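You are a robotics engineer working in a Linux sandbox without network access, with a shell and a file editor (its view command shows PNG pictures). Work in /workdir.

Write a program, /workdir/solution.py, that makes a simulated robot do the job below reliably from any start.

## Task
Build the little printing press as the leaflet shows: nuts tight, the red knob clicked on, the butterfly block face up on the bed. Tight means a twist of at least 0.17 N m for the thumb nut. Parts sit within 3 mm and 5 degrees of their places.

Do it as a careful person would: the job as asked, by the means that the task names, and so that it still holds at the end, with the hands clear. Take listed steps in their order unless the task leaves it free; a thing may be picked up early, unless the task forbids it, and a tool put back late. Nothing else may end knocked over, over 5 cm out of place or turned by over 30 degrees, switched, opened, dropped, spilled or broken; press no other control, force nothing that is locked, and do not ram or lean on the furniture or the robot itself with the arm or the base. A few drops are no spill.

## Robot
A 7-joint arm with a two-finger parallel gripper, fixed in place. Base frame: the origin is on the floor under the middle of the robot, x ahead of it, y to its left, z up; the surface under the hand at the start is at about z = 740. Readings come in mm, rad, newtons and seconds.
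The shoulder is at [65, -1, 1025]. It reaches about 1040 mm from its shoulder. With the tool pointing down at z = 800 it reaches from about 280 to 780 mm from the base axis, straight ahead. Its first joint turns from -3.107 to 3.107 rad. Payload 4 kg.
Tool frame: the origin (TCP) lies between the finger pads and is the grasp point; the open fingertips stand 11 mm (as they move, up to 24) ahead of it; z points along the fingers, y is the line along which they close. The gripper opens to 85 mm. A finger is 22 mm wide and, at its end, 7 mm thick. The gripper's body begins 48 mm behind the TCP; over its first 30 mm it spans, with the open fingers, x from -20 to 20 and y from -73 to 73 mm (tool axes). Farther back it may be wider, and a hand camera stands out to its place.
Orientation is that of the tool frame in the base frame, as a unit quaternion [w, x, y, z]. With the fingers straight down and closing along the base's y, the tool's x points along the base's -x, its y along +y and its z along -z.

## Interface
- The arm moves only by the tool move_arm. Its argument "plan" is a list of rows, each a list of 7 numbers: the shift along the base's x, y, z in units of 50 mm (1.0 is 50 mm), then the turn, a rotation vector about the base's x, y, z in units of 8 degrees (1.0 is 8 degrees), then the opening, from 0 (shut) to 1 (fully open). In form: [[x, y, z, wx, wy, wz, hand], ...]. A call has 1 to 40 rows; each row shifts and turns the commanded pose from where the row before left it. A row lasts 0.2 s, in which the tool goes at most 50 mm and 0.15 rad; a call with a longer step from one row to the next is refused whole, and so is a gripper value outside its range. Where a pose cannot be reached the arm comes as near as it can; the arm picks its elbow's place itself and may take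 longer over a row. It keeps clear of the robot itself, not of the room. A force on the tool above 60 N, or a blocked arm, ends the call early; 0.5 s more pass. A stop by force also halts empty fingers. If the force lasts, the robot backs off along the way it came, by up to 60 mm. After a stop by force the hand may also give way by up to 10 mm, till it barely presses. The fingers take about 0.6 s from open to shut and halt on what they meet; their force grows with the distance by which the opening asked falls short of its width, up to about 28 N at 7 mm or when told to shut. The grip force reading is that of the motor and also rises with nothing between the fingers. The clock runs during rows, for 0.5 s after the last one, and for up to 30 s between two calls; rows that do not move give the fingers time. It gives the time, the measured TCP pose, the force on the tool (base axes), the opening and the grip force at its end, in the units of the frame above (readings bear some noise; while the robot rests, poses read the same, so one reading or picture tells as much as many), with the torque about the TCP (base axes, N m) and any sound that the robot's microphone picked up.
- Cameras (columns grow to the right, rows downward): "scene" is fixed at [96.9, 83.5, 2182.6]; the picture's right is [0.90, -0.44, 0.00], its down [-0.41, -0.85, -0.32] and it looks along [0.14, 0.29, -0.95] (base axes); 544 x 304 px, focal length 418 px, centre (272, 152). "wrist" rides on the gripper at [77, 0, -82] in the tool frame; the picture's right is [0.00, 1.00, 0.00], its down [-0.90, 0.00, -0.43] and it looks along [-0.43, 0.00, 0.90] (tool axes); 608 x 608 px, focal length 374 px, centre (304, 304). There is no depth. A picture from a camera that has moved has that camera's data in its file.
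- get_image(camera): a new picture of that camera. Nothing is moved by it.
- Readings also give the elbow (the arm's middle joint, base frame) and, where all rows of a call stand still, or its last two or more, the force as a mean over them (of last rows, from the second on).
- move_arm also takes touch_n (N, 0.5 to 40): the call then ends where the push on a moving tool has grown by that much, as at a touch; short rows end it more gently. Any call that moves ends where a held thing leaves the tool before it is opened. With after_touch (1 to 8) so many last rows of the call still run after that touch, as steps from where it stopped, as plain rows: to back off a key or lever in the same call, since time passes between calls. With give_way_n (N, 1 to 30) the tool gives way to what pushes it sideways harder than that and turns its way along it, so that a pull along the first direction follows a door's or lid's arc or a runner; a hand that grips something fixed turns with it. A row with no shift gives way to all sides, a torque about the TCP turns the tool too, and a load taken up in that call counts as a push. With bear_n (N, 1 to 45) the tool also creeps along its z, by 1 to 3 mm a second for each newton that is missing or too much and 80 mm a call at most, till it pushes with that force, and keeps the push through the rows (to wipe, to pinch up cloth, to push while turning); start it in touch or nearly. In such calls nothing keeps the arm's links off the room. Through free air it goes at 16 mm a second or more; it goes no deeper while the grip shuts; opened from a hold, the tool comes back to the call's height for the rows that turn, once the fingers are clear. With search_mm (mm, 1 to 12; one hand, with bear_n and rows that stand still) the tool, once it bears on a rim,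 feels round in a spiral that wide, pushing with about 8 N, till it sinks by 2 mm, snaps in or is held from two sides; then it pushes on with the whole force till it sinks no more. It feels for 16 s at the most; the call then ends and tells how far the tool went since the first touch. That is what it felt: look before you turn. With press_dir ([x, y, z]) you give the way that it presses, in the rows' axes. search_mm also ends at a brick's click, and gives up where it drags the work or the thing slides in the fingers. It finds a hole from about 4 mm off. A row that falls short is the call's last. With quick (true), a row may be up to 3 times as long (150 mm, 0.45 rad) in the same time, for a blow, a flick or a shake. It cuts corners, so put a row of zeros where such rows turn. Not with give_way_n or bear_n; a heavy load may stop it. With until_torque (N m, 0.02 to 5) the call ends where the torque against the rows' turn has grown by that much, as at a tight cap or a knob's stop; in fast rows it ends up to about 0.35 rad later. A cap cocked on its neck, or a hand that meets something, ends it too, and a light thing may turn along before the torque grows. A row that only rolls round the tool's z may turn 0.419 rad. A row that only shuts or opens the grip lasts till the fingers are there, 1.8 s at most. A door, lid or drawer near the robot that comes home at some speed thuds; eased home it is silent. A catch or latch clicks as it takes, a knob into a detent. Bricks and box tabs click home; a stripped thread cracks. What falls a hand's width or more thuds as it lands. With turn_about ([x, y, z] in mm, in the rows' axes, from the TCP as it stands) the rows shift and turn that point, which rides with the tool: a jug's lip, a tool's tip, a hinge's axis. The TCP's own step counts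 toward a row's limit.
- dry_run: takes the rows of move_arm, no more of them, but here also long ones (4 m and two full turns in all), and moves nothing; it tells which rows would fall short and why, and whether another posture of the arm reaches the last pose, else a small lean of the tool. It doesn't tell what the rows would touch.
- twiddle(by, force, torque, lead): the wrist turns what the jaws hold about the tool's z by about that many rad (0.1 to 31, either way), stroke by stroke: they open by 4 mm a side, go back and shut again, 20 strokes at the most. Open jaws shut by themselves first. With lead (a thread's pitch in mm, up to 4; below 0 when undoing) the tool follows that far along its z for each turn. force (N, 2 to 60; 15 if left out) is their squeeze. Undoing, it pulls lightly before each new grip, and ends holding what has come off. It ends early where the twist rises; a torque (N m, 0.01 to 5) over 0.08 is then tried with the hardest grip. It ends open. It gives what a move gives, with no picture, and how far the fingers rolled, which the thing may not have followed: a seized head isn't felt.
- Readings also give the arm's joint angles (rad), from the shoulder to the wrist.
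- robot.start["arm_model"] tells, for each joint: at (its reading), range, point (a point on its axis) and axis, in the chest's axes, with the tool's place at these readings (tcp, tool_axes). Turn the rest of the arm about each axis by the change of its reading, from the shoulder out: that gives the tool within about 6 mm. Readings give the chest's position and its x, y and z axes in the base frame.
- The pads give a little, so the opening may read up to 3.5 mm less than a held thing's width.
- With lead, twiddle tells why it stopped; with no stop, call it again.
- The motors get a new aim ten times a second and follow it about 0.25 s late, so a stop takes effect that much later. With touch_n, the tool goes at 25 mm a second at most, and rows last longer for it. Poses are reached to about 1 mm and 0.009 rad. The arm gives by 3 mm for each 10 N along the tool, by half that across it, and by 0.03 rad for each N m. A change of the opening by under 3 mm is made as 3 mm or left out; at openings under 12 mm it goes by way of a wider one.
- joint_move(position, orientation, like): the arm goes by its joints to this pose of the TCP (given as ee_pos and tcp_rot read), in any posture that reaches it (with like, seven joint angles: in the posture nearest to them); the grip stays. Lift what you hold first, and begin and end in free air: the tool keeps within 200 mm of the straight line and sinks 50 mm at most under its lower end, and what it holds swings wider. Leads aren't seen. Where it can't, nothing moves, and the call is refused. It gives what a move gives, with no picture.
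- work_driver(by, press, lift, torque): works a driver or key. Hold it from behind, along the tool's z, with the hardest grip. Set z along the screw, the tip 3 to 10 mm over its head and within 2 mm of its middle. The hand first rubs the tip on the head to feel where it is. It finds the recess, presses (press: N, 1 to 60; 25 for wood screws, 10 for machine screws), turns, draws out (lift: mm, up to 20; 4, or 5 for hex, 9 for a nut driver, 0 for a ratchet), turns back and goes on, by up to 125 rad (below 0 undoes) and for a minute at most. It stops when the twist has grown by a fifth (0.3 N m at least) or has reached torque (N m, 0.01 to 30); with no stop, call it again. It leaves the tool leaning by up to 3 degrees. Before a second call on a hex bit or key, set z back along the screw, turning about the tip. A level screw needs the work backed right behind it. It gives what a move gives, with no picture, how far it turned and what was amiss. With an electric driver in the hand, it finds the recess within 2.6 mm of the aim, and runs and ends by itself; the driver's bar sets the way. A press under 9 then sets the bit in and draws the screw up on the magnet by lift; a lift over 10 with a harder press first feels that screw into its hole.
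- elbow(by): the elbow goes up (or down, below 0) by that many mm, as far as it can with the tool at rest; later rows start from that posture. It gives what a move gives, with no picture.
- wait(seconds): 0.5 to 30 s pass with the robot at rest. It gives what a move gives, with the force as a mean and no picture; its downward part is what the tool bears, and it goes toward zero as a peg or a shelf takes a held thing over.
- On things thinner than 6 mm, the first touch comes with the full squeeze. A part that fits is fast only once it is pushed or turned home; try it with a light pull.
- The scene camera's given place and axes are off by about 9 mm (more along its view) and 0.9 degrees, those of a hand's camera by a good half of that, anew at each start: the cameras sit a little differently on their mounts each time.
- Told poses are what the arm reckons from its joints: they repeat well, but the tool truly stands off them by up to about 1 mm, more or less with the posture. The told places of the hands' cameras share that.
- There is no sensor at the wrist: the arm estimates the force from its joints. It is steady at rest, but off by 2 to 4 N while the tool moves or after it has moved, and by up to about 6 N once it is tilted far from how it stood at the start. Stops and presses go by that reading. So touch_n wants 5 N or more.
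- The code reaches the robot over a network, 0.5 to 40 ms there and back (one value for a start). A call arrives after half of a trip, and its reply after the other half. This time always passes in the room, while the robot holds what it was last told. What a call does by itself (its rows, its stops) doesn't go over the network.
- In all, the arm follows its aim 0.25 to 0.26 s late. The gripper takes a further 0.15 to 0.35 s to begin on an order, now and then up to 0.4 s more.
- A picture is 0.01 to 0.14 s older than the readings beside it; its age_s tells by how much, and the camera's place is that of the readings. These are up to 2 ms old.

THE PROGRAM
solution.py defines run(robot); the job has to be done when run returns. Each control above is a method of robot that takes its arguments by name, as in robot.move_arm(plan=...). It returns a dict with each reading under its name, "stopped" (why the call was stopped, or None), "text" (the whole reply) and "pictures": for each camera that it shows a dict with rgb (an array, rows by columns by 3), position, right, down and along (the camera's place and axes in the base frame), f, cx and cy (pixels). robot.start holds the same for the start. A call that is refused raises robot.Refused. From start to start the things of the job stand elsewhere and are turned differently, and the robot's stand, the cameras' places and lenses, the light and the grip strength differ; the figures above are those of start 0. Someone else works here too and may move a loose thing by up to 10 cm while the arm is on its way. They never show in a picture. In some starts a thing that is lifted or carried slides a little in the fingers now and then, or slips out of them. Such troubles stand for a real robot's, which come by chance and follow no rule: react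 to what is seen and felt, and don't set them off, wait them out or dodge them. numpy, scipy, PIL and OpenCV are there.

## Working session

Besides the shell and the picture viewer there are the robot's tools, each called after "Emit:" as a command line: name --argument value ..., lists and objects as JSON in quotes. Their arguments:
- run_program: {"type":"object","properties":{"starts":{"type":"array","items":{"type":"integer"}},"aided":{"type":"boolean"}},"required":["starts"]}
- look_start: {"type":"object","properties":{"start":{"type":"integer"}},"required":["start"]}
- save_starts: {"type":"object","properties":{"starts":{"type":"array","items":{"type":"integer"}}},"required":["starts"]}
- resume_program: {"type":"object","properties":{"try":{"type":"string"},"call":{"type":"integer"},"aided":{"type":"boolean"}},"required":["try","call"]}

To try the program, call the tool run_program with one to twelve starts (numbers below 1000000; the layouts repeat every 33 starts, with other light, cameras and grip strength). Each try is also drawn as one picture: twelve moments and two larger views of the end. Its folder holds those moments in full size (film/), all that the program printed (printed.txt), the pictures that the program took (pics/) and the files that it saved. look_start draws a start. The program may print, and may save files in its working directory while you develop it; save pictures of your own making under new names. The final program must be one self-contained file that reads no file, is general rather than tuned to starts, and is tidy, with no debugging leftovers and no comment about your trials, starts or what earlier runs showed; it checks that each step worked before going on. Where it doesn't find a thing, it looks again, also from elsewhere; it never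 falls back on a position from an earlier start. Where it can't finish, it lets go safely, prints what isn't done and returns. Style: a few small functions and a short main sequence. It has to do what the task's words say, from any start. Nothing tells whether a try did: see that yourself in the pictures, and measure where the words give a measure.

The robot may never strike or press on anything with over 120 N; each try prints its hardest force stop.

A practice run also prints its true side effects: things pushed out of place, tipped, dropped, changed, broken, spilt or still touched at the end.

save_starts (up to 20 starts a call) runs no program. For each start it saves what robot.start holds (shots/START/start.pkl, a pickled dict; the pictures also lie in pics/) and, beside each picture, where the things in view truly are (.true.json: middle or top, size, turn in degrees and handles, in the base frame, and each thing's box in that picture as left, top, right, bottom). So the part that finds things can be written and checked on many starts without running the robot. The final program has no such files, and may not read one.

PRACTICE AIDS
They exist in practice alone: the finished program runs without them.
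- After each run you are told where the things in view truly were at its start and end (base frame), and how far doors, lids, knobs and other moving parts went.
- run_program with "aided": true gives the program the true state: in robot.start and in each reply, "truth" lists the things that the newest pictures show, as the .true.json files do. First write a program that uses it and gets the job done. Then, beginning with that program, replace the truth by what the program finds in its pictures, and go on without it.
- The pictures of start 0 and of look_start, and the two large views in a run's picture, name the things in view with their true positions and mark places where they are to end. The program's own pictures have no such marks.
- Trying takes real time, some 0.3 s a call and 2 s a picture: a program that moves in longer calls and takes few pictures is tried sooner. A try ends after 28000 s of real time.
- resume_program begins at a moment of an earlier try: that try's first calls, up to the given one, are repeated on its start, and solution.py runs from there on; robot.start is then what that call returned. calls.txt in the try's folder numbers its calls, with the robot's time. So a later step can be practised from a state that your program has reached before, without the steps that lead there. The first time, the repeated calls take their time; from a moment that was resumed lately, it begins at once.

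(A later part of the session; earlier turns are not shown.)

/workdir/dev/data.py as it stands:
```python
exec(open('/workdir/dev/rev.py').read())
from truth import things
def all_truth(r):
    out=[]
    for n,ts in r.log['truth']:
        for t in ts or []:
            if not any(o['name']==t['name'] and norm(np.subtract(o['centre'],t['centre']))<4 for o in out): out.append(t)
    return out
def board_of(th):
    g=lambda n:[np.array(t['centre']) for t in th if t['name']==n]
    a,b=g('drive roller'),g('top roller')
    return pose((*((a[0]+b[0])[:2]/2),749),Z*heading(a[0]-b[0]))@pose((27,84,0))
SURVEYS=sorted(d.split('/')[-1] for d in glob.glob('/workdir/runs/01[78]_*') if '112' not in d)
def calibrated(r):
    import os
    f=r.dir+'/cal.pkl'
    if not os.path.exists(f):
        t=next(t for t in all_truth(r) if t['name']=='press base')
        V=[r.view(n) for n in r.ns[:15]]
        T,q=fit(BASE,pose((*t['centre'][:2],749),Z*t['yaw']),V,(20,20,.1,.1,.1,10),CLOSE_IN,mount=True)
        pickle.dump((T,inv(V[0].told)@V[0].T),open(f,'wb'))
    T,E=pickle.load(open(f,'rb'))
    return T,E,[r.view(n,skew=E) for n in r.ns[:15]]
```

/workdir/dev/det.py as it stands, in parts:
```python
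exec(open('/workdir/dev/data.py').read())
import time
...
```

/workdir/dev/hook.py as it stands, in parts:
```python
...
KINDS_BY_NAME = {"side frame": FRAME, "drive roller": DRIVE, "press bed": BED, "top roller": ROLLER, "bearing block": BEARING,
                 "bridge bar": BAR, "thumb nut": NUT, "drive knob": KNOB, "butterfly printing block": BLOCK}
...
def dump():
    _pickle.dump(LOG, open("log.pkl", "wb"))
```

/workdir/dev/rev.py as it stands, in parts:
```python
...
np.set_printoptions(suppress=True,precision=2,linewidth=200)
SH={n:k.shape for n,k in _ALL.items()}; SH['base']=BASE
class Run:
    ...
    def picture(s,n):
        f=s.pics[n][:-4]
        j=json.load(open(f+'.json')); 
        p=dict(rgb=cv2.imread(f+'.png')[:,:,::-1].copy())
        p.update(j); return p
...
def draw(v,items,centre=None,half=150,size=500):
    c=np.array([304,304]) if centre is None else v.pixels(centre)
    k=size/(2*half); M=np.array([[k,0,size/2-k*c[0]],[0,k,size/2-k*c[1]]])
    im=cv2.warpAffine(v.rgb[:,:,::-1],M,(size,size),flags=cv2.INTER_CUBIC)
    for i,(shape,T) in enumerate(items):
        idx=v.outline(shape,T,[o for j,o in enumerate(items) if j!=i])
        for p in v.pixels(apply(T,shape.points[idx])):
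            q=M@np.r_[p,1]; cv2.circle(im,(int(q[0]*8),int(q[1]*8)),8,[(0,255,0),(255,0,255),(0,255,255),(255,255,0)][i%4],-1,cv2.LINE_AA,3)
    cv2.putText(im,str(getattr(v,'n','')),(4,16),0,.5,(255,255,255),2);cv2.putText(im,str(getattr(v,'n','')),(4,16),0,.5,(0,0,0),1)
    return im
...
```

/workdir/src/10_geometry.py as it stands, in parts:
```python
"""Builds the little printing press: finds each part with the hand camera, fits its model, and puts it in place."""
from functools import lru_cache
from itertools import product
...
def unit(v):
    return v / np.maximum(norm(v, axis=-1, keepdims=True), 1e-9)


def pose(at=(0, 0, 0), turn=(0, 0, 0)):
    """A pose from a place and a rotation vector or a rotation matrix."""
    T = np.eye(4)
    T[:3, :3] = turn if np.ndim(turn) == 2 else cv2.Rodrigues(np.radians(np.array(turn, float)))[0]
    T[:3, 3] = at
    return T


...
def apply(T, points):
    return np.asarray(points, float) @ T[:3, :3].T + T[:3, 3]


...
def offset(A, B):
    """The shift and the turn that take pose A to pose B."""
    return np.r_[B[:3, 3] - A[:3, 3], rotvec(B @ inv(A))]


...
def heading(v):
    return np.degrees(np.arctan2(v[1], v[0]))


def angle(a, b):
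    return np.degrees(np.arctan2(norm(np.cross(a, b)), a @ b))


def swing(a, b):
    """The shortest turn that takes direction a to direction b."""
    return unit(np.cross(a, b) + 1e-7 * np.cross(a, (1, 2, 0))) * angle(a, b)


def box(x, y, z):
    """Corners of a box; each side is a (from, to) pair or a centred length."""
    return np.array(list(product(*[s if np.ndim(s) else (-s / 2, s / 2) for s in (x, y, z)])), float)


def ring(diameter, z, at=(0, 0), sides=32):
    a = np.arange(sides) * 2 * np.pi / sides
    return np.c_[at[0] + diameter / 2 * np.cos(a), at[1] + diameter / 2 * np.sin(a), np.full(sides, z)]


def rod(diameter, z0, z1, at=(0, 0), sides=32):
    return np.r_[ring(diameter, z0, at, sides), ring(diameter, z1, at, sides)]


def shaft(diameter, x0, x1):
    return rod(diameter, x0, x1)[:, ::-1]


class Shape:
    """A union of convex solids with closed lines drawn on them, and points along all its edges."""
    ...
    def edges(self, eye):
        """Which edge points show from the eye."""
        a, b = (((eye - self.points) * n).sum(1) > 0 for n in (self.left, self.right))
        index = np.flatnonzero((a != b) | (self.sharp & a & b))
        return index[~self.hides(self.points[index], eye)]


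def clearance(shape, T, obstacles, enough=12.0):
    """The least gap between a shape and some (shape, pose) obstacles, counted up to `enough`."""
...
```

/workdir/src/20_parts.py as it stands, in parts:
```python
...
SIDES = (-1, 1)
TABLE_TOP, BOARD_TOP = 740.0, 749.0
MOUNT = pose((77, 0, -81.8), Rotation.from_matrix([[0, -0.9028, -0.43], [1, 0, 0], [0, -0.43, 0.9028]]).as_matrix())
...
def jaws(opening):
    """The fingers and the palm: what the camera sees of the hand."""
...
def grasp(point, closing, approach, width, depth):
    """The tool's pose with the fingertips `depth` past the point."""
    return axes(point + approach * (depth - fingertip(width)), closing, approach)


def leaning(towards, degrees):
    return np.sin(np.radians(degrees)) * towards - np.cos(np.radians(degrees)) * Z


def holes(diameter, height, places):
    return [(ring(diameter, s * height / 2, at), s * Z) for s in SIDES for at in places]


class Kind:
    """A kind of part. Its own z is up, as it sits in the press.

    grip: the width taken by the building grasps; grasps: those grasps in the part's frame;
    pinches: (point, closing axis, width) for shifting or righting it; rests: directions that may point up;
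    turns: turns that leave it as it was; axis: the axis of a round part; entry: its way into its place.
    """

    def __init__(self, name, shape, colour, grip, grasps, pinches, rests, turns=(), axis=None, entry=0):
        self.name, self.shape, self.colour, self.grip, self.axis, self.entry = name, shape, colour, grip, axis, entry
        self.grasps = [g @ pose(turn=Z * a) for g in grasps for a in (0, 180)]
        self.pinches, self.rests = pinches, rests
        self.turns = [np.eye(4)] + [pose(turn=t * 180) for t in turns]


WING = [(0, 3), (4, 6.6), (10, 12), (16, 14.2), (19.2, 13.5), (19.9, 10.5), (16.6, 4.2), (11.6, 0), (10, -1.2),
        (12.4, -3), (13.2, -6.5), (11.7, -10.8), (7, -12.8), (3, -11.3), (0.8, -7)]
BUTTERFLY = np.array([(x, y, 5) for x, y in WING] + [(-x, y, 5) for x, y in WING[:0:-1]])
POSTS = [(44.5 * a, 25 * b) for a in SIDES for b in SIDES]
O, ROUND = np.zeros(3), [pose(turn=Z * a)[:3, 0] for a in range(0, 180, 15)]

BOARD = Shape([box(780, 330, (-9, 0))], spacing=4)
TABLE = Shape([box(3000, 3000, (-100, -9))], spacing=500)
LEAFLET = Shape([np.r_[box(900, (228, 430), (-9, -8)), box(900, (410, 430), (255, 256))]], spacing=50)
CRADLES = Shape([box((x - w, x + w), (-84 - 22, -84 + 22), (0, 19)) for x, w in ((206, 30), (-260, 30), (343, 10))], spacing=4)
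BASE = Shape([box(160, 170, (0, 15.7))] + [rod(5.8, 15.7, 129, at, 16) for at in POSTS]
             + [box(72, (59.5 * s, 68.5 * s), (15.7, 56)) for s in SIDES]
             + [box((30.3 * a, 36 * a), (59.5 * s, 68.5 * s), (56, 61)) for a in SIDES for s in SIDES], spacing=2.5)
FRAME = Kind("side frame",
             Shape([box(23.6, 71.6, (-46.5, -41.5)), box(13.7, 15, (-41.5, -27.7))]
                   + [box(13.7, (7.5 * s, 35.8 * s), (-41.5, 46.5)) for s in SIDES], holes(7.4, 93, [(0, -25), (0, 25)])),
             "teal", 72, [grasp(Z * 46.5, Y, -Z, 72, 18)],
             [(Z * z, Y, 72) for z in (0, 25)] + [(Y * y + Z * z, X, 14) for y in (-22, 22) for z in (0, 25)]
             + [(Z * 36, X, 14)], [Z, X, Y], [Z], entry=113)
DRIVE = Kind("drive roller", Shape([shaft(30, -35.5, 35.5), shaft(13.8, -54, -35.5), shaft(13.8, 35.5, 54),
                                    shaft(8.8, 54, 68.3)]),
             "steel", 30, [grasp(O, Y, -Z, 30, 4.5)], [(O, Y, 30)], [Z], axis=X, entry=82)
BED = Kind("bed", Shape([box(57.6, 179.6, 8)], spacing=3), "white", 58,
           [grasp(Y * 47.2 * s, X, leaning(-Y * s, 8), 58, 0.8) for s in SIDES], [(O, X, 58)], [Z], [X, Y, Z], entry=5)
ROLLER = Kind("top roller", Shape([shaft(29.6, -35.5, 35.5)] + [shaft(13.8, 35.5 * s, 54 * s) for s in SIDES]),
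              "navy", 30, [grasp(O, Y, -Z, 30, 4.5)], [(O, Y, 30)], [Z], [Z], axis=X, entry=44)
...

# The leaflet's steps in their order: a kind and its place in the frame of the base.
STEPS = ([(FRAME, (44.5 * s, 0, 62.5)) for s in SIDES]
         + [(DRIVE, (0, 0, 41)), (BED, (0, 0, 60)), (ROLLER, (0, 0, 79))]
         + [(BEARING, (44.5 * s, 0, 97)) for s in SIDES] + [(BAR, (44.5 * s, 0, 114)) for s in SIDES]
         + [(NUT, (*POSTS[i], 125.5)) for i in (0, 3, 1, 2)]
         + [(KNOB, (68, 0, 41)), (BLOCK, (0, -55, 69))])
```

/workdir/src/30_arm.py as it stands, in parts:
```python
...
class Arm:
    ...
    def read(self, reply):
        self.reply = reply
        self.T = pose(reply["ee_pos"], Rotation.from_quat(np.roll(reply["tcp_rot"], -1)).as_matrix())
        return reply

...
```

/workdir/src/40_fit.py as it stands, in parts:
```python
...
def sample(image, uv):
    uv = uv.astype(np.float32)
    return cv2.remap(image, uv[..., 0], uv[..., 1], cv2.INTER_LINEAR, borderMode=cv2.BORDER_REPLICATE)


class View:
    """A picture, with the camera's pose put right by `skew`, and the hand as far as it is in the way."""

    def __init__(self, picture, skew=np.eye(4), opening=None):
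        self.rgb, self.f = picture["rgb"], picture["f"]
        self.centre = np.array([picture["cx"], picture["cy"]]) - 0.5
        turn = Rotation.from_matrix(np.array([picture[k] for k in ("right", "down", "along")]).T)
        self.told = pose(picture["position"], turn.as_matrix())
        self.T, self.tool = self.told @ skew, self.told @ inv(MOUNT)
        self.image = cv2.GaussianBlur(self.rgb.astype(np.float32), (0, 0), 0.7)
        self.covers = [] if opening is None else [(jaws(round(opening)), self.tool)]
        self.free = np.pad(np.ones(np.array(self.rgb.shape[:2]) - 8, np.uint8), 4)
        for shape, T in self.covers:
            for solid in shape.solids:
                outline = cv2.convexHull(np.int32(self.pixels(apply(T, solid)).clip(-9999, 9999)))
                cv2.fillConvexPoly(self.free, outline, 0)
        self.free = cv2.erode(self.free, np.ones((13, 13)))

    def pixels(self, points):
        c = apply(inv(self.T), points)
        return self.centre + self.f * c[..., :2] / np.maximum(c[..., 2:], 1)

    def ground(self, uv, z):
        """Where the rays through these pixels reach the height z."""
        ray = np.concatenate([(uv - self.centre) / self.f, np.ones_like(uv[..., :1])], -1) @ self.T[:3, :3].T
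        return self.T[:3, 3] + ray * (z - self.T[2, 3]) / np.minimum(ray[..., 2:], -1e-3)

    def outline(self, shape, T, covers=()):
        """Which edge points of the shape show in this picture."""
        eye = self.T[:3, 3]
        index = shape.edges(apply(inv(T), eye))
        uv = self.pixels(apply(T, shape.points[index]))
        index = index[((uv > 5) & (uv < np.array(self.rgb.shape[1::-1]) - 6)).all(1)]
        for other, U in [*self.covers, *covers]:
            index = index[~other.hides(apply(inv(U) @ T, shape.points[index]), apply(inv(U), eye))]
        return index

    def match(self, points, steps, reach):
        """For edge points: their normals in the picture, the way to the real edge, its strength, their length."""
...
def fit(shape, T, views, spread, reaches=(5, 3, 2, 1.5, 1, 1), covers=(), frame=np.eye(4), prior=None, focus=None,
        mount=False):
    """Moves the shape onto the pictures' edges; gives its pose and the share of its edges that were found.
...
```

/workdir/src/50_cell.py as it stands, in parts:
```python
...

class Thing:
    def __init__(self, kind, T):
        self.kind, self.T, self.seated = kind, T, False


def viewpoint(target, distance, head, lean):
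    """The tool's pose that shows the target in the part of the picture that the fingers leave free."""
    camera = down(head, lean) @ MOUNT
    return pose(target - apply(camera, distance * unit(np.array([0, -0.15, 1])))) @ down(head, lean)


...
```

View /workdir/pics/a.png

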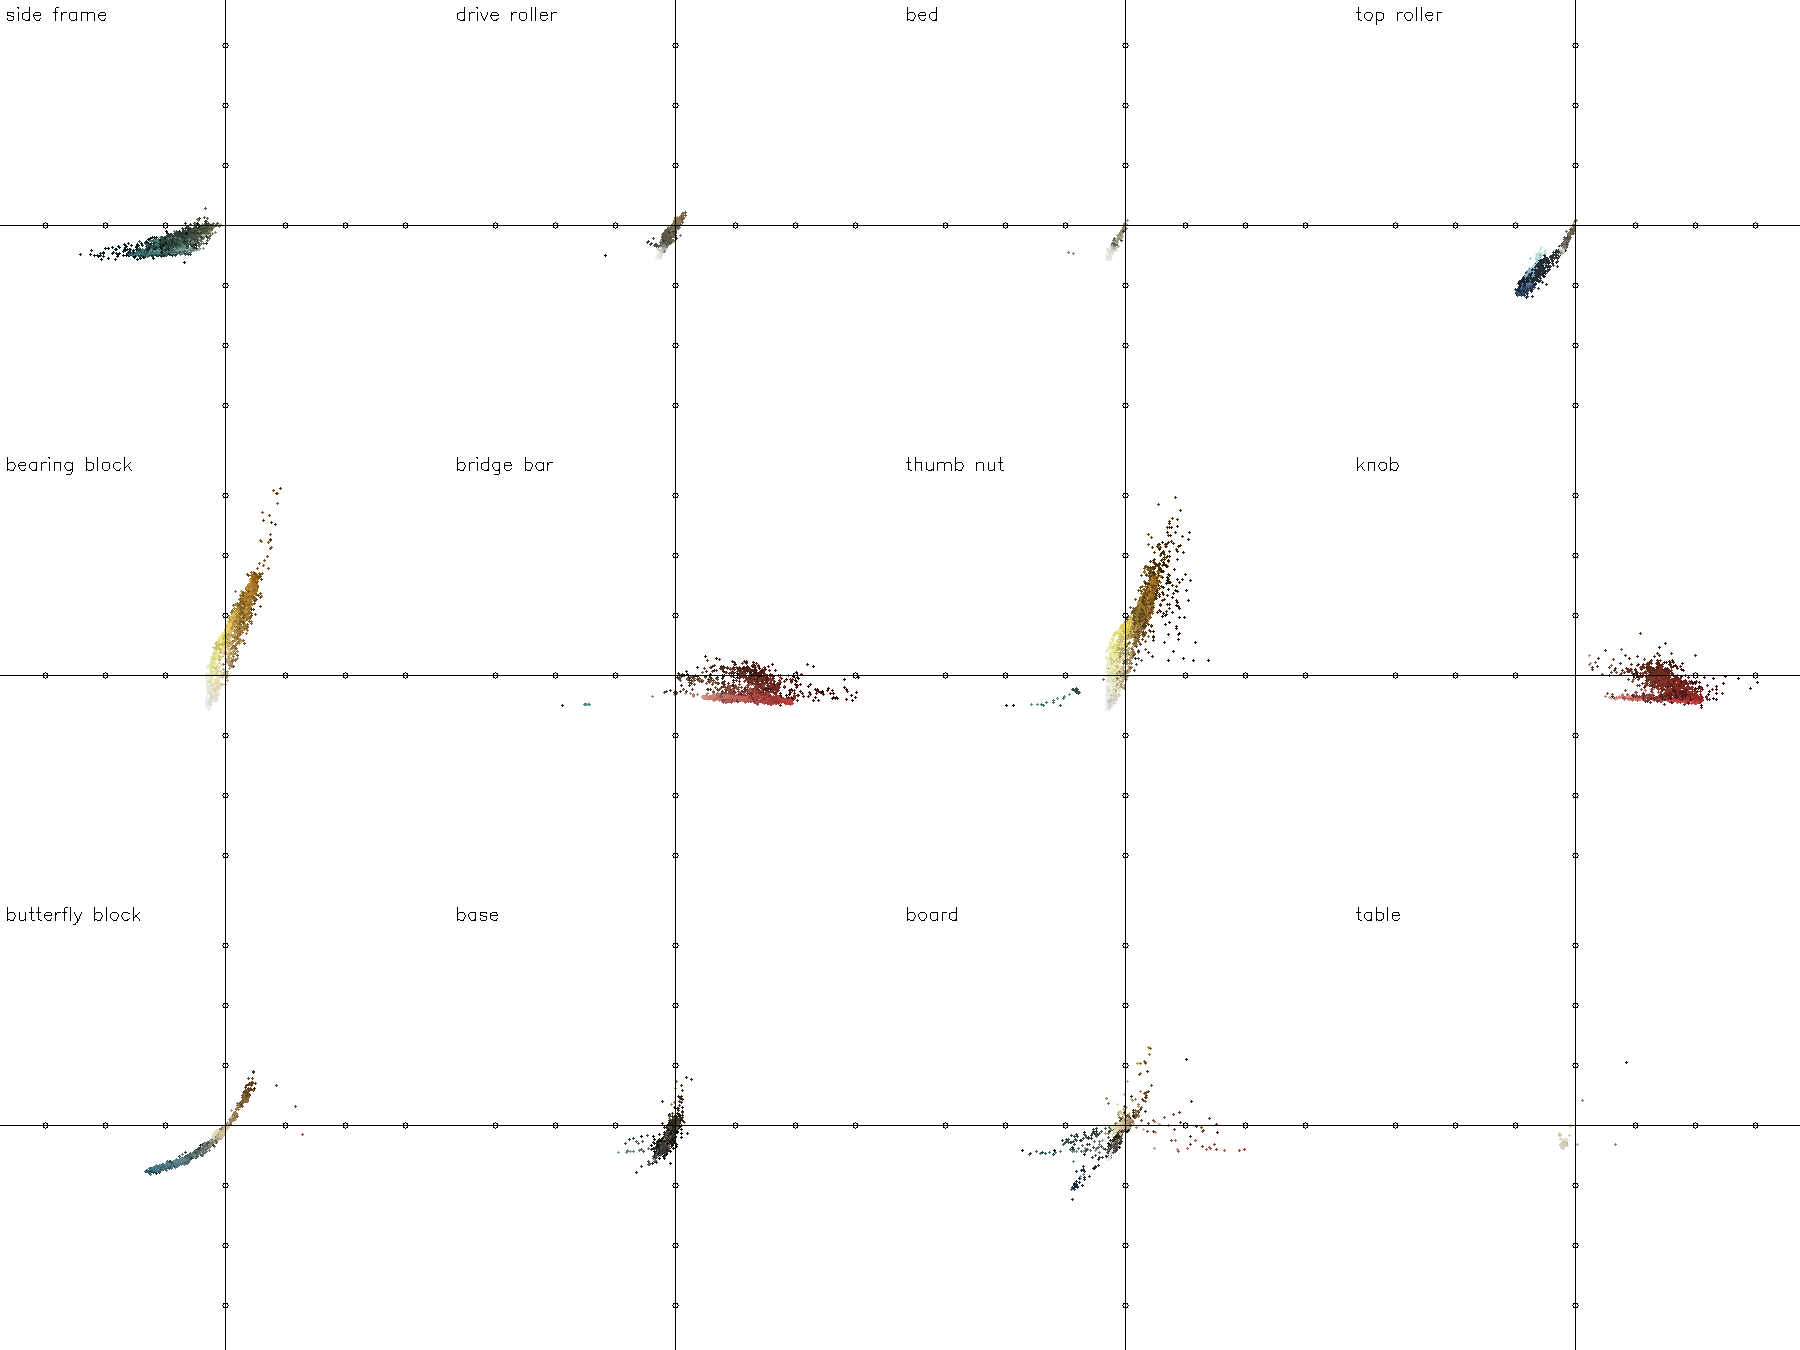

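```bash
cd /workdir && python - <<'E'
import re
s=open('src/20_parts.py').read()
a=s.index('class Kind:'); 
s=s[:a]+'''class Kind:
    """A kind of part. Its own z is up, as it sits in the press.

    grip, grasps: the width and the grasps that put it in place; pinches: (point, closing axis, width) for moving it;
    rests: directions that may point up; turns: axes of half turns that leave it as it was; axis: that of a round part;
    entry: the length of its way into its place.
    """

    def __init__(self, name, shape, colours, rests, grip=0, grasps=(), pinches=(), turns=(), axis=None, entry=0):
        self.name, self.shape, self.colours, self.grip, self.axis, self.entry = name, shape, colours, grip, axis, entry
        self.grasps = [g @ pose(turn=Z * a) for g in grasps for a in (0, 180)]
        self.pinches, self.rests = pinches, unit(np.array(rests, float))
        self.turns = [np.eye(4)] + [pose(turn=t * 180) for t in turns]
        self.size = norm(shape.high - shape.low)


# Ranges of log(red / green), log(green / blue) and log(brightness), each counted from the colour of the board.
TEAL, NAVY = ((-2, -0.22), (-0.32, 0.1), (-4, 1)), ((-2, -0.22), (-2, -0.33), (-4, 1))
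BLUE, RED = ((-2, -0.25), (-0.6, -0.2), (-4, 1)), ((0.3, 3), (-0.5, 0.15), (-4, 1))
BRASS, WHITE = ((-0.2, 0.32), (0.25, 3), (-4, 1)), ((-0.2, -0.05), (-0.4, -0.13), (-0.2, 1))
STEEL, BLACK = ((-0.2, -0.03), (-0.3, -0.06), (-1.3, -0.1)), ((-0.2, -0.03), (-0.3, -0.08), (-4, -0.45))

WING = [(0, 3), (4, 6.6), (10, 12), (16, 14.2), (19.2, 13.5), (19.9, 10.5), (16.6, 4.2), (11.6, 0), (10, -1.2),
        (12.4, -3), (13.2, -6.5), (11.7, -10.8), (7, -12.8), (3, -11.3), (0.8, -7)]
BUTTERFLY = np.array([(x, y, 5) for x, y in WING] + [(-x, y, 5) for x, y in WING[:0:-1]])
POSTS = [(44.5 * a, 25 * b) for a in SIDES for b in SIDES]
O, ROUND = np.zeros(3), [pose(turn=Z * a)[:3, 0] for a in range(0, 180, 15)]
PANELS = [(np.array([(x, y, 0), (x + 100.7, y, 0), (x + 100.7, y + 86, 0), (x, y + 86, 0)]), Z)
          for x, y in ((-201.4, 15), (-100.7, 101), (0, 15), (100.7, 101))]

TABLE = Shape([box(3000, 3000, (-100, -9))], spacing=500)
BOARD = Shape([box(780, 330, (-9, 0))], spacing=4)
CRADLES = Shape([box((x - w, x + w), (-106, -62), (0, 19)) for x, w in ((206, 30), (-260, 30), (343, 10))], spacing=4)
LEAFLET = Shape([box(420, (6, 303), (-12, 0))], PANELS, spacing=6)
BASE = Kind("base", Shape([box(160, 170, (0, 15.7))] + [rod(5.8, 15.7, 129, at, 16) for at in POSTS]
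                          + [box(72, (59.5 * s, 68.5 * s), (15.7, 56)) for s in SIDES]
                          + [box((30.3 * a, 36 * a), (59.5 * s, 68.5 * s), (56, 61)) for a in SIDES for s in SIDES],
                          spacing=2.5), [BLACK], [Z], turns=[Z])
FRAME = Kind("side frame",
             Shape([box(23.6, 71.6, (-46.5, -41.5)), box(13.7, 15, (-41.5, -27.7))]
                   + [box(13.7, (7.5 * s, 35.8 * s), (-41.5, 46.5)) for s in SIDES], holes(7.4, 93, [(0, -25), (0, 25)])),
             [TEAL], [Z, (1, 0, -0.056), Y], 72, [grasp(Z * 46.5, Y, -Z, 72, 18)],
             [(Z * z, Y, 72) for z in (0, 25)] + [(Y * y + Z * z, X, 14) for y in (-22, 22) for z in (0, 25)]
             + [(Z * 36, X, 14)], [Z], entry=113)
DRIVE = Kind("drive roller", Shape([shaft(30, -35.5, 35.5), shaft(13.8, -54, -35.5), shaft(13.8, 35.5, 54),
                                    shaft(8.8, 54, 68.3)]),
             [STEEL], [Z], 30, [grasp(O, Y, -Z, 30, 4.5)], [(O, Y, 30)], axis=X, entry=82)
BED = Kind("bed", Shape([box(57.6, 179.6, 8)], spacing=3), [WHITE], [Z], 58,
           [grasp(Y * 47.2 * s, X, leaning(-Y * s, 8), 58, 0.8) for s in SIDES], [(O, X, 58)], [X, Y, Z], entry=5)
ROLLER = Kind("top roller", Shape([shaft(29.6, -35.5, 35.5)] + [shaft(13.8, 35.5 * s, 54 * s) for s in SIDES]),
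              [NAVY], [Z], 30, [grasp(O, Y, -Z, 30, 4.5)], [(O, Y, 30)], [Z], axis=X, entry=44)
BEARING = Kind("bearing block",
               Shape([box(12.8, 13.9, (-11, -0.7)), box(15.3, 13.9, (-0.7, 11))]
                     + [box((7.65 * s, 10.4 * s), 21.7, (-0.7, 11)) for s in SIDES], spacing=1.2),
               [BRASS], [Z, -Z, X, Y, (0.93, 0, 0.36), (0, 0.93, 0.36)], 21, [grasp(Z * 11, X, -Z, 21, 9)],
               [(Z * 4, X, 21), (Z * 4, Y, 22)], [Z], entry=22)
BAR = Kind("bridge bar", Shape([box(13.7, 71.8, 10)], holes(7.4, 10, [(0, -25), (0, 25)])),
           [RED], [Z, X, (0.37, 0, 0.93), (0, 0.18, 1)], 14, [grasp(O, X, -Z, 14, 3)],
           [(O, X, 14), (O, Y, 72), (O, Z, 10)], [X, Y, Z], entry=20)
NUT = Kind("thumb nut", Shape([rod(23, -6.5, 6.5)], holes(6.4, 13, [(0, 0)]), 1.5),
           [BRASS], [Z, X, (0.55, 0, 0.84)], 23, [grasp(O, d, -Z, 23, 3.5) for d in ROUND],
           [(O, d, 23) for d in ROUND] + [(O, Z, 13)], [X], axis=Z, entry=10)
KNOB = Kind("knob", Shape([shaft(43, -8, 8), shaft(20, -13.2, -8)], [(ring(10.6, -13.2)[:, ::-1], -X)]),
            [RED], [Z, X, -X], 44, [grasp(O, Y, leaning(-X, a), 44, 6) for a in (25, 15, 35)],
            [(O, Y, 44), (Z * 13, X, 16)], axis=X, entry=14)
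BLOCK = Kind("butterfly block", Shape([box(45.7, 45.7, 10)], [(BUTTERFLY, Z)]),
             [BLUE, BRASS], [Z, -Z], 46, [grasp(Y * -4, X, -Z, 46, 3), grasp(Y * -4, X, leaning(Y, 8), 46, 1.8)],
             [(O, X, 46), (O, Y, 46)])

'''+s[s.index("# The leaflet's steps"):]
open('src/20_parts.py','w').write(s)

s=open('src/10_geometry.py').read()
s=s.replace("from functools import lru_cache","from functools import cached_property, lru_cache")
open('src/10_geometry.py','w').write(s)

s=open('src/40_fit.py').read()
a=s.index('class View:'); b=s.index('    def pixels(')
s=s[:a]+'''class View:
    """A picture, with the camera's pose put right by `skew`; `free` marks what the hand and the covers leave clear."""

    def __init__(self, picture, skew=np.eye(4), opening=None, covers=()):
        self.f, self.centre = picture["f"], np.array([picture["cx"], picture["cy"]]) - 0.5
        turn = Rotation.from_matrix(np.array([picture[k] for k in ("right", "down", "along")]).T)
        self.told = pose(picture["position"], turn.as_matrix())
        self.T, self.tool = self.told @ skew, self.told @ inv(MOUNT)
        self.image = cv2.GaussianBlur(picture["rgb"].astype(np.float32), (0, 0), 0.7)
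        self.covers = [] if opening is None else [(jaws(round(opening)), self.tool)]
        self.free = np.pad(np.ones(np.array(self.image.shape[:2]) - 2, np.uint8), 1)
        for shape, T in [*self.covers, *covers]:
            for solid in shape.solids:
                outline = cv2.convexHull(np.int32(self.pixels(apply(T, solid)).clip(-9999, 9999)))
                cv2.fillConvexPoly(self.free, outline, 0)
        self.free = cv2.erode(self.free, np.ones((11, 11)))

    @cached_property
    def strokes(self):
        """For eight directions, how much each pixel speaks for an edge that runs that way, or against it."""
        light = 20 + cv2.blur(self.image.mean(2), (9, 9))[..., None]
        gx, gy = (cv2.Sobel(self.image, -1, *d) / 8 / light for d in ((1, 0), (0, 1)))
        xx, xy, yy = (gx * gx).sum(2), (gx * gy).sum(2), (gy * gy).sum(2)
        maps = [np.maximum((yy - xx) * np.cos(a) - 2 * xy * np.sin(a), 0) ** 2 / (xx + yy + 1e-9) / (xx + yy + 0.06 ** 2)
                for a in np.arange(8) * np.pi / 4]
        return np.float32([(cv2.GaussianBlur(cv2.dilate(m, np.ones((3, 3))), (0, 0), 1) - 0.3) * self.free for m in maps])

    def shows(self, points):
        return sample(self.free, self.pixels(points)) > 0

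'''+s[b:]
a=s.index('    def ground('); b=s.index('    def outline(')
s=s[:a]+s[b:]
s=s.replace("np.array(self.rgb.shape[1::-1])","np.array(self.image.shape[1::-1])")
s+='''

def scan(shape, poses, shifts, views, most=60):
    """How well the pictures' edges bear out each of the poses at each of the shifts."""
    score = np.zeros((len(poses), len(shifts)))
    for view in views:
        moves, (_, rows, columns) = np.float32(shifts @ view.T[:3, :3]).T[:, None], view.strokes.shape
        for row, T in zip(score, poses):
            index = shape.edges(apply(inv(T), view.T[:3, 3]))
            stride = 1 + len(index) // most
            points, steps = apply(T, shape.points[index[::stride]]), shape.steps[index[::stride]] @ T[:3, :3].T
            along = view.pixels(points + steps) - view.pixels(points)
            way = np.int32(np.round(heading(along.T) / 22.5))[:, None] % 8
            x, y, z = np.float32(apply(inv(view.T), points)).T[..., None] + moves
            u, v = (np.int32(np.clip(view.f * c / np.maximum(z, 1) + float(middle + 0.5), 0, size - 1))
                    for c, middle, size in zip((x, y), view.centre, (columns, rows)))
            length = np.float32(stride * np.minimum(norm(along, axis=1), 12))
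            row += length @ view.strokes.ravel()[(way * rows + v) * columns + u]
    return score / len(views)


def seek(shape, poses, shifts, views, spread, covers=(), most=60):
    """The best of the poses and shifts, fitted; and the share of its edges that were found."""
    score = scan(shape, poses, shifts, views, most)
    i, j = np.unravel_index(score.argmax(), score.shape)
    return fit(shape, pose(shifts[j]) @ poses[i], views, spread, (4, 3, 2, 1.5, 1, 1), covers)
'''
open('src/40_fit.py','w').write(s)
E
cat > src/45_detect.py <<'E'
# ---------------------------------------------------------------- finding things in pictures

LOOSE, LEVEL = (5, 5, 3, 5, 5, 8), (5, 5, 0.01, 0.01, 0.01, 5)


class Thing:
    """A part and its pose; `place` is its pose in the frame of the base, once it is built in."""

    def __init__(self, kind, T, quality=1.0, merit=0.0):
        self.kind, self.T, self.quality, self.merit, self.place = kind, T, quality, merit, None


def grid(xs, ys, z):
    return np.stack([*np.meshgrid(xs, ys), np.full((len(ys), len(xs)), z)], -1)


def lattice(x, y, step, levels=(0,)):
    return np.array(list(product(np.arange(-x, x + 0.1, step), np.arange(-y, y + 0.1, step), levels)))


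def mosaic(views, maps, points):
    """The mean of the views' maps at these points, over the views that show them."""
    seen = [view.shows(points) for view in views]
    total = sum(sample(image, view.pixels(points)) * s for view, image, s in zip(views, maps, seen))
    return np.float32(total / np.maximum(sum(seen), 1)), np.float32(sum(seen) > 0)


def guess_board(views):
    """The board: a yellowish oblong on a grey ground, with its long side towards the robot."""
    warmth = [(v.image[..., 0] - v.image[..., 2]) / (v.image[..., 0] + v.image[..., 2] + 20) for v in views]
    around = np.pad(np.zeros((68, 158), np.float32), 5, constant_values=-1)
    inside = np.pad(np.ones((64, 154), np.float32), 7)
    found = []
    for yaw in np.arange(-180, 30, 1.5):
        points = apply(pose(turn=Z * yaw), grid(np.arange(-750, 750, 5), np.arange(130, 950, 5), BOARD_TOP))
        image, seen = mosaic(views, warmth, points)
        score = sum(cv2.matchTemplate(image.clip(0, 0.25), k, cv2.TM_CCORR)
                    / (cv2.matchTemplate(seen, abs(k), cv2.TM_CCORR) + 0.2 * abs(k).sum()) for k in (inside, around))
        _, best, _, (i, j) = cv2.minMaxLoc(score)
        found.append((best, pose(points[j + 38:j + 40, i + 83:i + 85].mean((0, 1)), Z * yaw)))
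    return max(found, key=lambda f: f[0])[1]


def find_board(guess, views):
    poses = [guess @ pose(turn=Z * a) for a in np.arange(-5, 5.1, 0.5)]
    return seek(BOARD, poses, lattice(54, 54, 3), views, LEVEL, most=200)[0]


def find_leaflet(board, views):
    """The leaflet leans on its stand behind the board."""
    poses = [board @ pose((0, 240, -9), Z * a) @ pose(turn=X * 61) for a in np.arange(-24, 24.1, 1)]
    return seek(LEAFLET, poses, lattice(141, 33, 3) @ board[:3, :3].T, views, (5, 5, 0.01, 0.3, 0.3, 2), most=300)[0]


def board_colour(board, views):
    points = apply(board, grid(np.arange(-370, 370, 10), np.arange(-150, 150, 10), 0))
    return np.median(np.concatenate([sample(v.image, v.pixels(points))[v.shows(points)] for v in views]), axis=0)


def painted(view, colour, wood):
    """Which pixels have the colour."""
    r, g, b = np.log((view.image + 8) / (wood + 8)).transpose(2, 0, 1)
    return np.float32(np.all([(low < c) & (c < high) for c, (low, high) in zip((r - g, g - b, (r + g + b) / 3), colour)], 0))


def spots(kind, colour, views, wood, area, count):
    """The middles of the most marked patches of the colour in the area, a grid of points 2 mm apart."""
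    points = area + Z * min(kind.shape.high[2], 25)
    image, _ = mosaic(views, [painted(view, colour, wood) for view in views], points)
    near, far = (cv2.GaussianBlur(image, (0, 0), kind.size / k, borderType=cv2.BORDER_CONSTANT) for k in (12, 5))
    blobs = near - far
    peaks = (blobs == cv2.dilate(blobs, np.ones((9, 9)))) & (blobs > 0.015)
    return points[peaks][np.argsort(-blobs[peaks])[:count]]


def resting(kind, up, yaw, at):
    """The part's pose when it rests at this point with its direction `up` pointing up."""
    T = pose(turn=Z * yaw) @ pose(turn=swing(up, Z))
    return pose(at - Z * apply(T, kind.shape.corners)[:, 2].min()) @ T


def upright(kind, T):
    """The same part, described so that first its own z, then its x, points as far up as its symmetry allows."""
    T = max((T @ turn for turn in kind.turns), key=lambda U: U[2, :3] @ (0.5, 0.4, 1))
    if kind.axis is X:
        return T @ pose(turn=X * heading(T[2, [2, 1]] * (1, -1)))
    return T @ pose(turn=Z * heading(T[2])) if kind.axis is Z else T


def locate(kind, spot, views, covers, levels):
    """The likeliest pose of such a part near the spot, whichever way up it lies."""
    views = sorted((v for v in views if v.shows(spot + box(16, 16, 0)[None]).all()),
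                   key=lambda v: norm(v.T[:3, 3] - spot))[:4]
    reach, found = min(6 + kind.size / 5, 28), []
    for up in kind.rests if views else ():
        count = 1 if kind.axis is not None and abs(kind.axis @ up) > 0.99 else int(10 + 0.7 * kind.size)
        poses = [resting(kind, up, 360 * i / count, np.r_[spot[:2], BOARD_TOP]) for i in range(count)]
        T, quality = seek(kind.shape, poses, lattice(reach, reach, 2.3, levels), views, LOOSE, covers)
        merit = quality ** 2 * scan(kind.shape, [T], O[None], views, 999)[0, 0]
        found.append(Thing(kind, upright(kind, T), quality, merit))
    return sorted(found, key=lambda thing: -thing.merit)[:1]


def find_parts(wanted, views, wood, area, covers):
    """The best sightings of the wanted parts, of which no two overlap."""
    seen, found = [], []
    for kind in dict.fromkeys(wanted):
        levels = (-9, -4.5, 0, 5, 10, 16)
        for colour in kind.colours:
            for spot in spots(kind, colour, views, wood, area, 3 + sum(colour in k.colours for k in wanted)):
                seen += locate(kind, spot, views, covers, levels)
    SEEN[:] = seen
    for thing in sorted(seen, key=lambda thing: -thing.merit):
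        others = [*covers, *((t.kind.shape, t.T) for t in found)]
        if (thing.quality > 0.42 and sum(t.kind is thing.kind for t in found) < wanted.count(thing.kind)
                and clearance(thing.kind.shape, thing.T, others, 0) > -2.5):
            found.append(thing)
    return found
SEEN = []
E
sed -i 's/^LEVEL = .*//' src/50_cell.py; python - <<'E'
s=open('/workdir/src/50_cell.py').read()
a=s.index('class Thing:'); b=s.index('def viewpoint')
open('/workdir/src/50_cell.py','w').write(s[:a]+s[b:])
s=open('/workdir/dev/rev.py').read()
s=s.replace("SH['base']=BASE","SH['base']=BASE.shape").replace("v.rgb[:,:,::-1]","np.uint8(v.image[:,:,::-1])")
open('/workdir/dev/rev.py','w').write(s)
s=open('/workdir/dev/data.py').read()
s=s.replace("fit(BASE,","fit(BASE.shape,")
open('/workdir/dev/data.py','w').write(s)
E
cat > dev/t_det.py <<'E'
exec(open('/workdir/dev/data.py').read())
import time
WANT=[k for k,_ in STEPS]
for name in SURVEYS[int(sys.argv[1])::2]:
    r=Run(name); T,E,V=calibrated(r); th=all_truth(r); t0=time.time(); B0=board_of(th); V=V[:8]
    raw=[r.view(n) for n in r.ns[:8]]
    B=find_board(B0@pose((25,-25,0),Z*2.5),raw); wood=board_colour(B,V)
    area=apply(B,grid(np.arange(-200,200,2),np.arange(-170,170,2),0))
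    b=[t for s in spots(BASE,BLACK,raw,wood,area,1) for t in locate(BASE,s,raw,(),(-6,0,6))][0]
    d=offset(T,b.T); d[5]=(norm(d[3:])+90)%180-90
    B=find_board(B,V); L=find_leaflet(B,V); t1=time.time()
    print(name,'board',offset(B0,B)[[0,1,5]].round(1),'base',d[[0,1,2,5]].round(1),round(b.quality,2),'leaf',(inv(B)@L)[:2,3].round(),round(heading((inv(B)@L)[:3,0]),1),round(t1-t0))
    area=apply(B,grid(np.arange(-480,480,2),np.arange(-220,250,2),0))
    F=find_parts(WANT,V,wood,area,[(BASE.shape,T),(LEAFLET,L)])
    good=[]
    for t in th:
        k=KINDS_BY_NAME.get(t['name'])
        if not k: continue
        m=[f for f in F if f.kind is k and norm(f.T[:3,3]-t['centre'])<12]; good+=m
        if not m: print('  MISS',k.name,apply(inv(B),t['centre']).round(),t['tilt'],[(f.kind.name,round(f.quality,2),round(f.merit)) for f in SEEN if norm(f.T[:3,3]-t['centre'])<20])
        elif k.axis is not X and abs(angle(m[0].T[:3,2],Z)-t['tilt'])>10: print('  TILT',k.name,t['tilt'],round(angle(m[0].T[:3,2],Z)),round(m[0].quality,2))
    for f in F:
        if f not in good: print('  FALSE',f.kind.name,apply(inv(B),f.T[:3,3]).round(),round(f.quality,2),round(f.merit))
    far=[f for f in SEEN if all(norm(f.T[:3,3]-g.T[:3,3])>25 for g in good)]
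    print('   t',round(time.time()-t1),'worst',[(f.kind.name,round(f.quality,2),round(f.merit)) for f in sorted(good,key=lambda f:f.quality)[:2]],'spurious',[(f.kind.name,round(f.quality,2),round(f.merit)) for f in sorted(far,key=lambda f:-f.quality)[:3]],flush=True)
    pickle.dump((B,L,[(f.kind.name,f.T) for f in F]),open(r.dir+'/found.pkl','wb'))
E
(OMP_NUM_THREADS=1 python dev/t_det.py 0 > /tmp/o0 2>&1 & OMP_NUM_THREADS=1 python dev/t_det.py 1 > /tmp/o1 2>&1; wait); cat /tmp/o0 /tmp/o1
```

```text
017_start100 board [-0.4 -0.7 -0.1] base [-4.1  1.8  5.4 -0.3] 0.58 leaf [ -7. 243.] 4.7 10
  MISS drive roller [206. -83.  25.] 90 []
  MISS bed [-135.  -59.    4.] 0 []
  MISS thumb nut [-356.    3.    6.] 0 [('butterfly block', 0.17, -1)]
  MISS knob [343. -83.  32.] 90 [('knob', 0.73, 58)]
  FALSE knob [345. -83.  19.] 0.73 58
  FALSE thumb nut [-473.  202.    3.] 0.62 25
   t 46 worst [('butterfly block', 0.73, 128), ('bearing block', 0.75, 66)] spurious [('knob', 0.73, 58), ('thumb nut', 0.62, 25), ('thumb nut', 0.61, 21)]
017_start105 board [ 0.1  1.4 -0. ] base [-1.8 -2.3  1.2  0.9] 0.62 leaf [ 13. 238.] -3.3 10
  MISS drive roller [207. -85.  25.] 90 []
  MISS bed [-150. -104.    4.] 0 []
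   t 45 worst [('butterfly block', 0.69, 113), ('bearing block', 0.71, 48)] spurious [('bridge bar', 0.93, 105), ('thumb nut', 0.58, 16), ('knob', 0.58, 28)]
017_start107 board [ 0.  -1.6 -0.2] base [ 4.1 -0.3  6.1 -0.1] 0.66 leaf [ 10. 239.] -3.8 9
  MISS bridge bar [372.  66.   5.] 0 [('bridge bar', 0.9, 160), ('knob', 0.45, 12)]
  MISS drive roller [205. -83.  25.] 90 [('butterfly block', 0.36, 5)]
   t 46 worst [('butterfly block', 0.67, 104), ('bearing block', 0.71, 52)] spurious [('bridge bar', 0.92, 101), ('bridge bar', 0.9, 160), ('bearing block', 0.65, 26)]
018_start109 board [-0.6 -0.7 -0. ] base [-2.4 -0.6 -8.5  0.5] 0.71 leaf [-27. 206.] 0.7 10
  MISS bridge bar [375.  93.   5.] 0 [('bridge bar', 0.83, 146), ('knob', 0.37, 6)]
  MISS drive roller [206. -83.  25.] 90 [('butterfly block', 0.38, 8)]
  MISS bed [-135.  -59.    4.] 0 []
  MISS thumb nut [-406.   48.    2.] 90 [('bearing block', 0.51, 17), ('thumb nut', 0.54, 18), ('butterfly block', 0.33, 1)]
  FALSE bridge bar [370.  95.  23.] 0.83 146
  FALSE thumb nut [-399.   53.   17.] 0.54 18
   t 46 worst [('butterfly block', 0.68, 104), ('knob', 0.72, 69)] spurious [('bridge bar', 0.83, 146), ('butterfly block', 0.71, 42), ('thumb nut', 0.66, 16)]
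018_start116 board [-0.1  0.5  0. ] base [-1.1 11.8 -1.6 -0.5] 0.53 leaf [ 66. 239.] 13.6 9
  MISS drive roller [206. -84.  25.] 90 []
  MISS bed [-135.  -60.    4.] 0 []
  MISS thumb nut [362. 137.   6.] 0 [('bearing block', 0.37, 3), ('thumb nut', 0.71, 44)]
  MISS knob [343. -83.  32.] 90 [('bearing block', 0.46, 10), ('knob', 0.68, 59)]
  FALSE knob [346. -84.  19.] 0.68 59
  FALSE thumb nut [361. 136.  19.] 0.71 44
   t 45 worst [('butterfly block', 0.69, 91), ('bearing block', 0.71, 49)] spurious [('bridge bar', 0.77, 27), ('thumb nut', 0.71, 44), ('knob', 0.68, 59)]
018_start119 board [ 0.4 -0.1 -0. ] base [-6.5  3.4 -5.5  1.2] 0.58 leaf [-64. 239.] -14.6 9
  MISS drive roller [206. -84.  25.] 90 []
  MISS bed [-136.  -60.    4.] 0 []
   t 42 worst [('bearing block', 0.67, 37), ('butterfly block', 0.72, 113)] spurious [('butterfly block', 0.94, 97), ('bridge bar', 0.94, 112), ('side frame', 0.78, 131)]
018_start128 board [-0.7  0.   0.1] base [-3.8  2.7  1.8 -0.7] 0.5 leaf [-16. 221.] 0.5 9
  MISS drive roller [206. -84.  25.] 90 []
  MISS bed [-134.  -59.    4.] 0 []
   t 41 worst [('butterfly block', 0.69, 94), ('bearing block', 0.77, 68)] spurious [('butterfly block', 0.87, 73), ('bridge bar', 0.83, 85), ('bridge bar', 0.67, 44)]
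018_start130 board [ 0.2 -1.5 -0.1] base [ 2.7  4.1 -2.3  1. ] 0.71 leaf [  8. 206.] -5.0 9
  TILT bearing block 0 178 0.68
  MISS drive roller [205. -83.  25.] 90 []
  MISS bed [-136.  -59.    4.] 0 []
   t 42 worst [('bearing block', 0.68, 42), ('bearing block', 0.69, 41)] spurious [('bridge bar', 0.71, 41), ('side frame', 0.66, 33), ('bearing block', 0.63, 35)]
017_start104 board [0.6 0.5 0. ] base [ 1.2 -2.1 -3.  -0. ] 0.76 leaf [-45. 227.] 4.7 9
  MISS drive roller [206. -85.  25.] 90 [('butterfly block', 0.44, 11)]
  MISS bed [-135.  -61.    4.] 0 []
   t 45 worst [('butterfly block', 0.69, 116), ('bearing block', 0.74, 51)] spurious [('side frame', 0.72, 50), ('drive roller', 0.59, 19), ('thumb nut', 0.54, 16)]
017_start106 board [-0.1  0.9  0. ] base [ 4.5 -1.2 -8.7  0.5] 0.67 leaf [ 52. 234.] 9.9 10
  MISS drive roller [206. -85.  25.] 90 []
  MISS bed [-134.  -60.    4.] 0 []
   t 42 worst [('butterfly block', 0.75, 109), ('knob', 0.76, 80)] spurious [('bridge bar', 0.82, 48), ('side frame', 0.81, 148), ('thumb nut', 0.66, 27)]
017_start111 board [0.2 1.3 0.1] base [-2.6 -2.1 -2.6 -0.1] 0.72 leaf [-129.  233.] -7.0 9
  MISS drive roller [207. -85.  25.] 90 []
  MISS bed [-134.  -60.    4.] 0 []
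   t 48 worst [('butterfly block', 0.7, 106), ('bearing block', 0.71, 50)] spurious [('bridge bar', 0.96, 113), ('knob', 0.63, 23), ('thumb nut', 0.57, 13)]
018_start110 board [-0.2 -0.2 -0.1] base [-6.1 -1.4  5.  -0.4] 0.63 leaf [-54. 226.] 10.4 10
  MISS drive roller [206. -83.  25.] 90 [('bearing block', 0.35, 4)]
  MISS bed [-135.  -60.    4.] 0 []
   t 43 worst [('butterfly block', 0.64, 98), ('bearing block', 0.7, 43)] spurious [('bridge bar', 0.65, 20), ('side frame', 0.65, 37), ('thumb nut', 0.64, 21)]
018_start117 board [ 0.3 -0.3 -0. ] base [ 0.5  3.7 -2.8 -0.2] 0.69 leaf [ -3. 246.] 5.0 9
  MISS drive roller [205. -84.  25.] 90 [('butterfly block', 0.4, 9)]
  MISS bed [-135.  -59.    4.] 0 []
  MISS butterfly block [138. -32.   5.] 0 []
  MISS thumb nut [-364.  139.    6.] 0 []
  FALSE butterfly block [-473.  141.   17.] 0.45 22
  FALSE thumb nut [351. -64.   2.] 0.52 9
   t 41 worst [('thumb nut', 0.68, 28), ('bearing block', 0.71, 43)] spurious [('thumb nut', 0.54, 13), ('thumb nut', 0.52, 9), ('bearing block', 0.52, 22)]
018_start126 board [ 0.5 -0.3 -0.1] base [ 1.  -1.8 -7.3 -0.1] 0.7 leaf [  9. 237.] -9.8 9
  MISS drive roller [206. -84.  25.] 90 [('butterfly block', 0.37, 5)]
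  MISS bed [-136.  -60.    4.] 0 []
   t 39 worst [('butterfly block', 0.6, 73), ('bearing block', 0.66, 38)] spurious [('bridge bar', 0.96, 107), ('butterfly block', 0.95, 83), ('thumb nut', 0.93, 34)]
018_start129 board [ 1.5 -0.7 -0.1] base [-1.1 -2.1 -9.   1.7] 0.54 leaf [-50. 215.] -4.6 9
  MISS drive roller [205. -85.  25.] 90 []
  MISS bed [-135.  -61.    4.] 0 []
   t 43 worst [('thumb nut', 0.68, 22), ('butterfly block', 0.73, 120)] spurious [('bridge bar', 0.77, 58), ('bridge bar', 0.77, 42), ('knob', 0.74, 31)]
```

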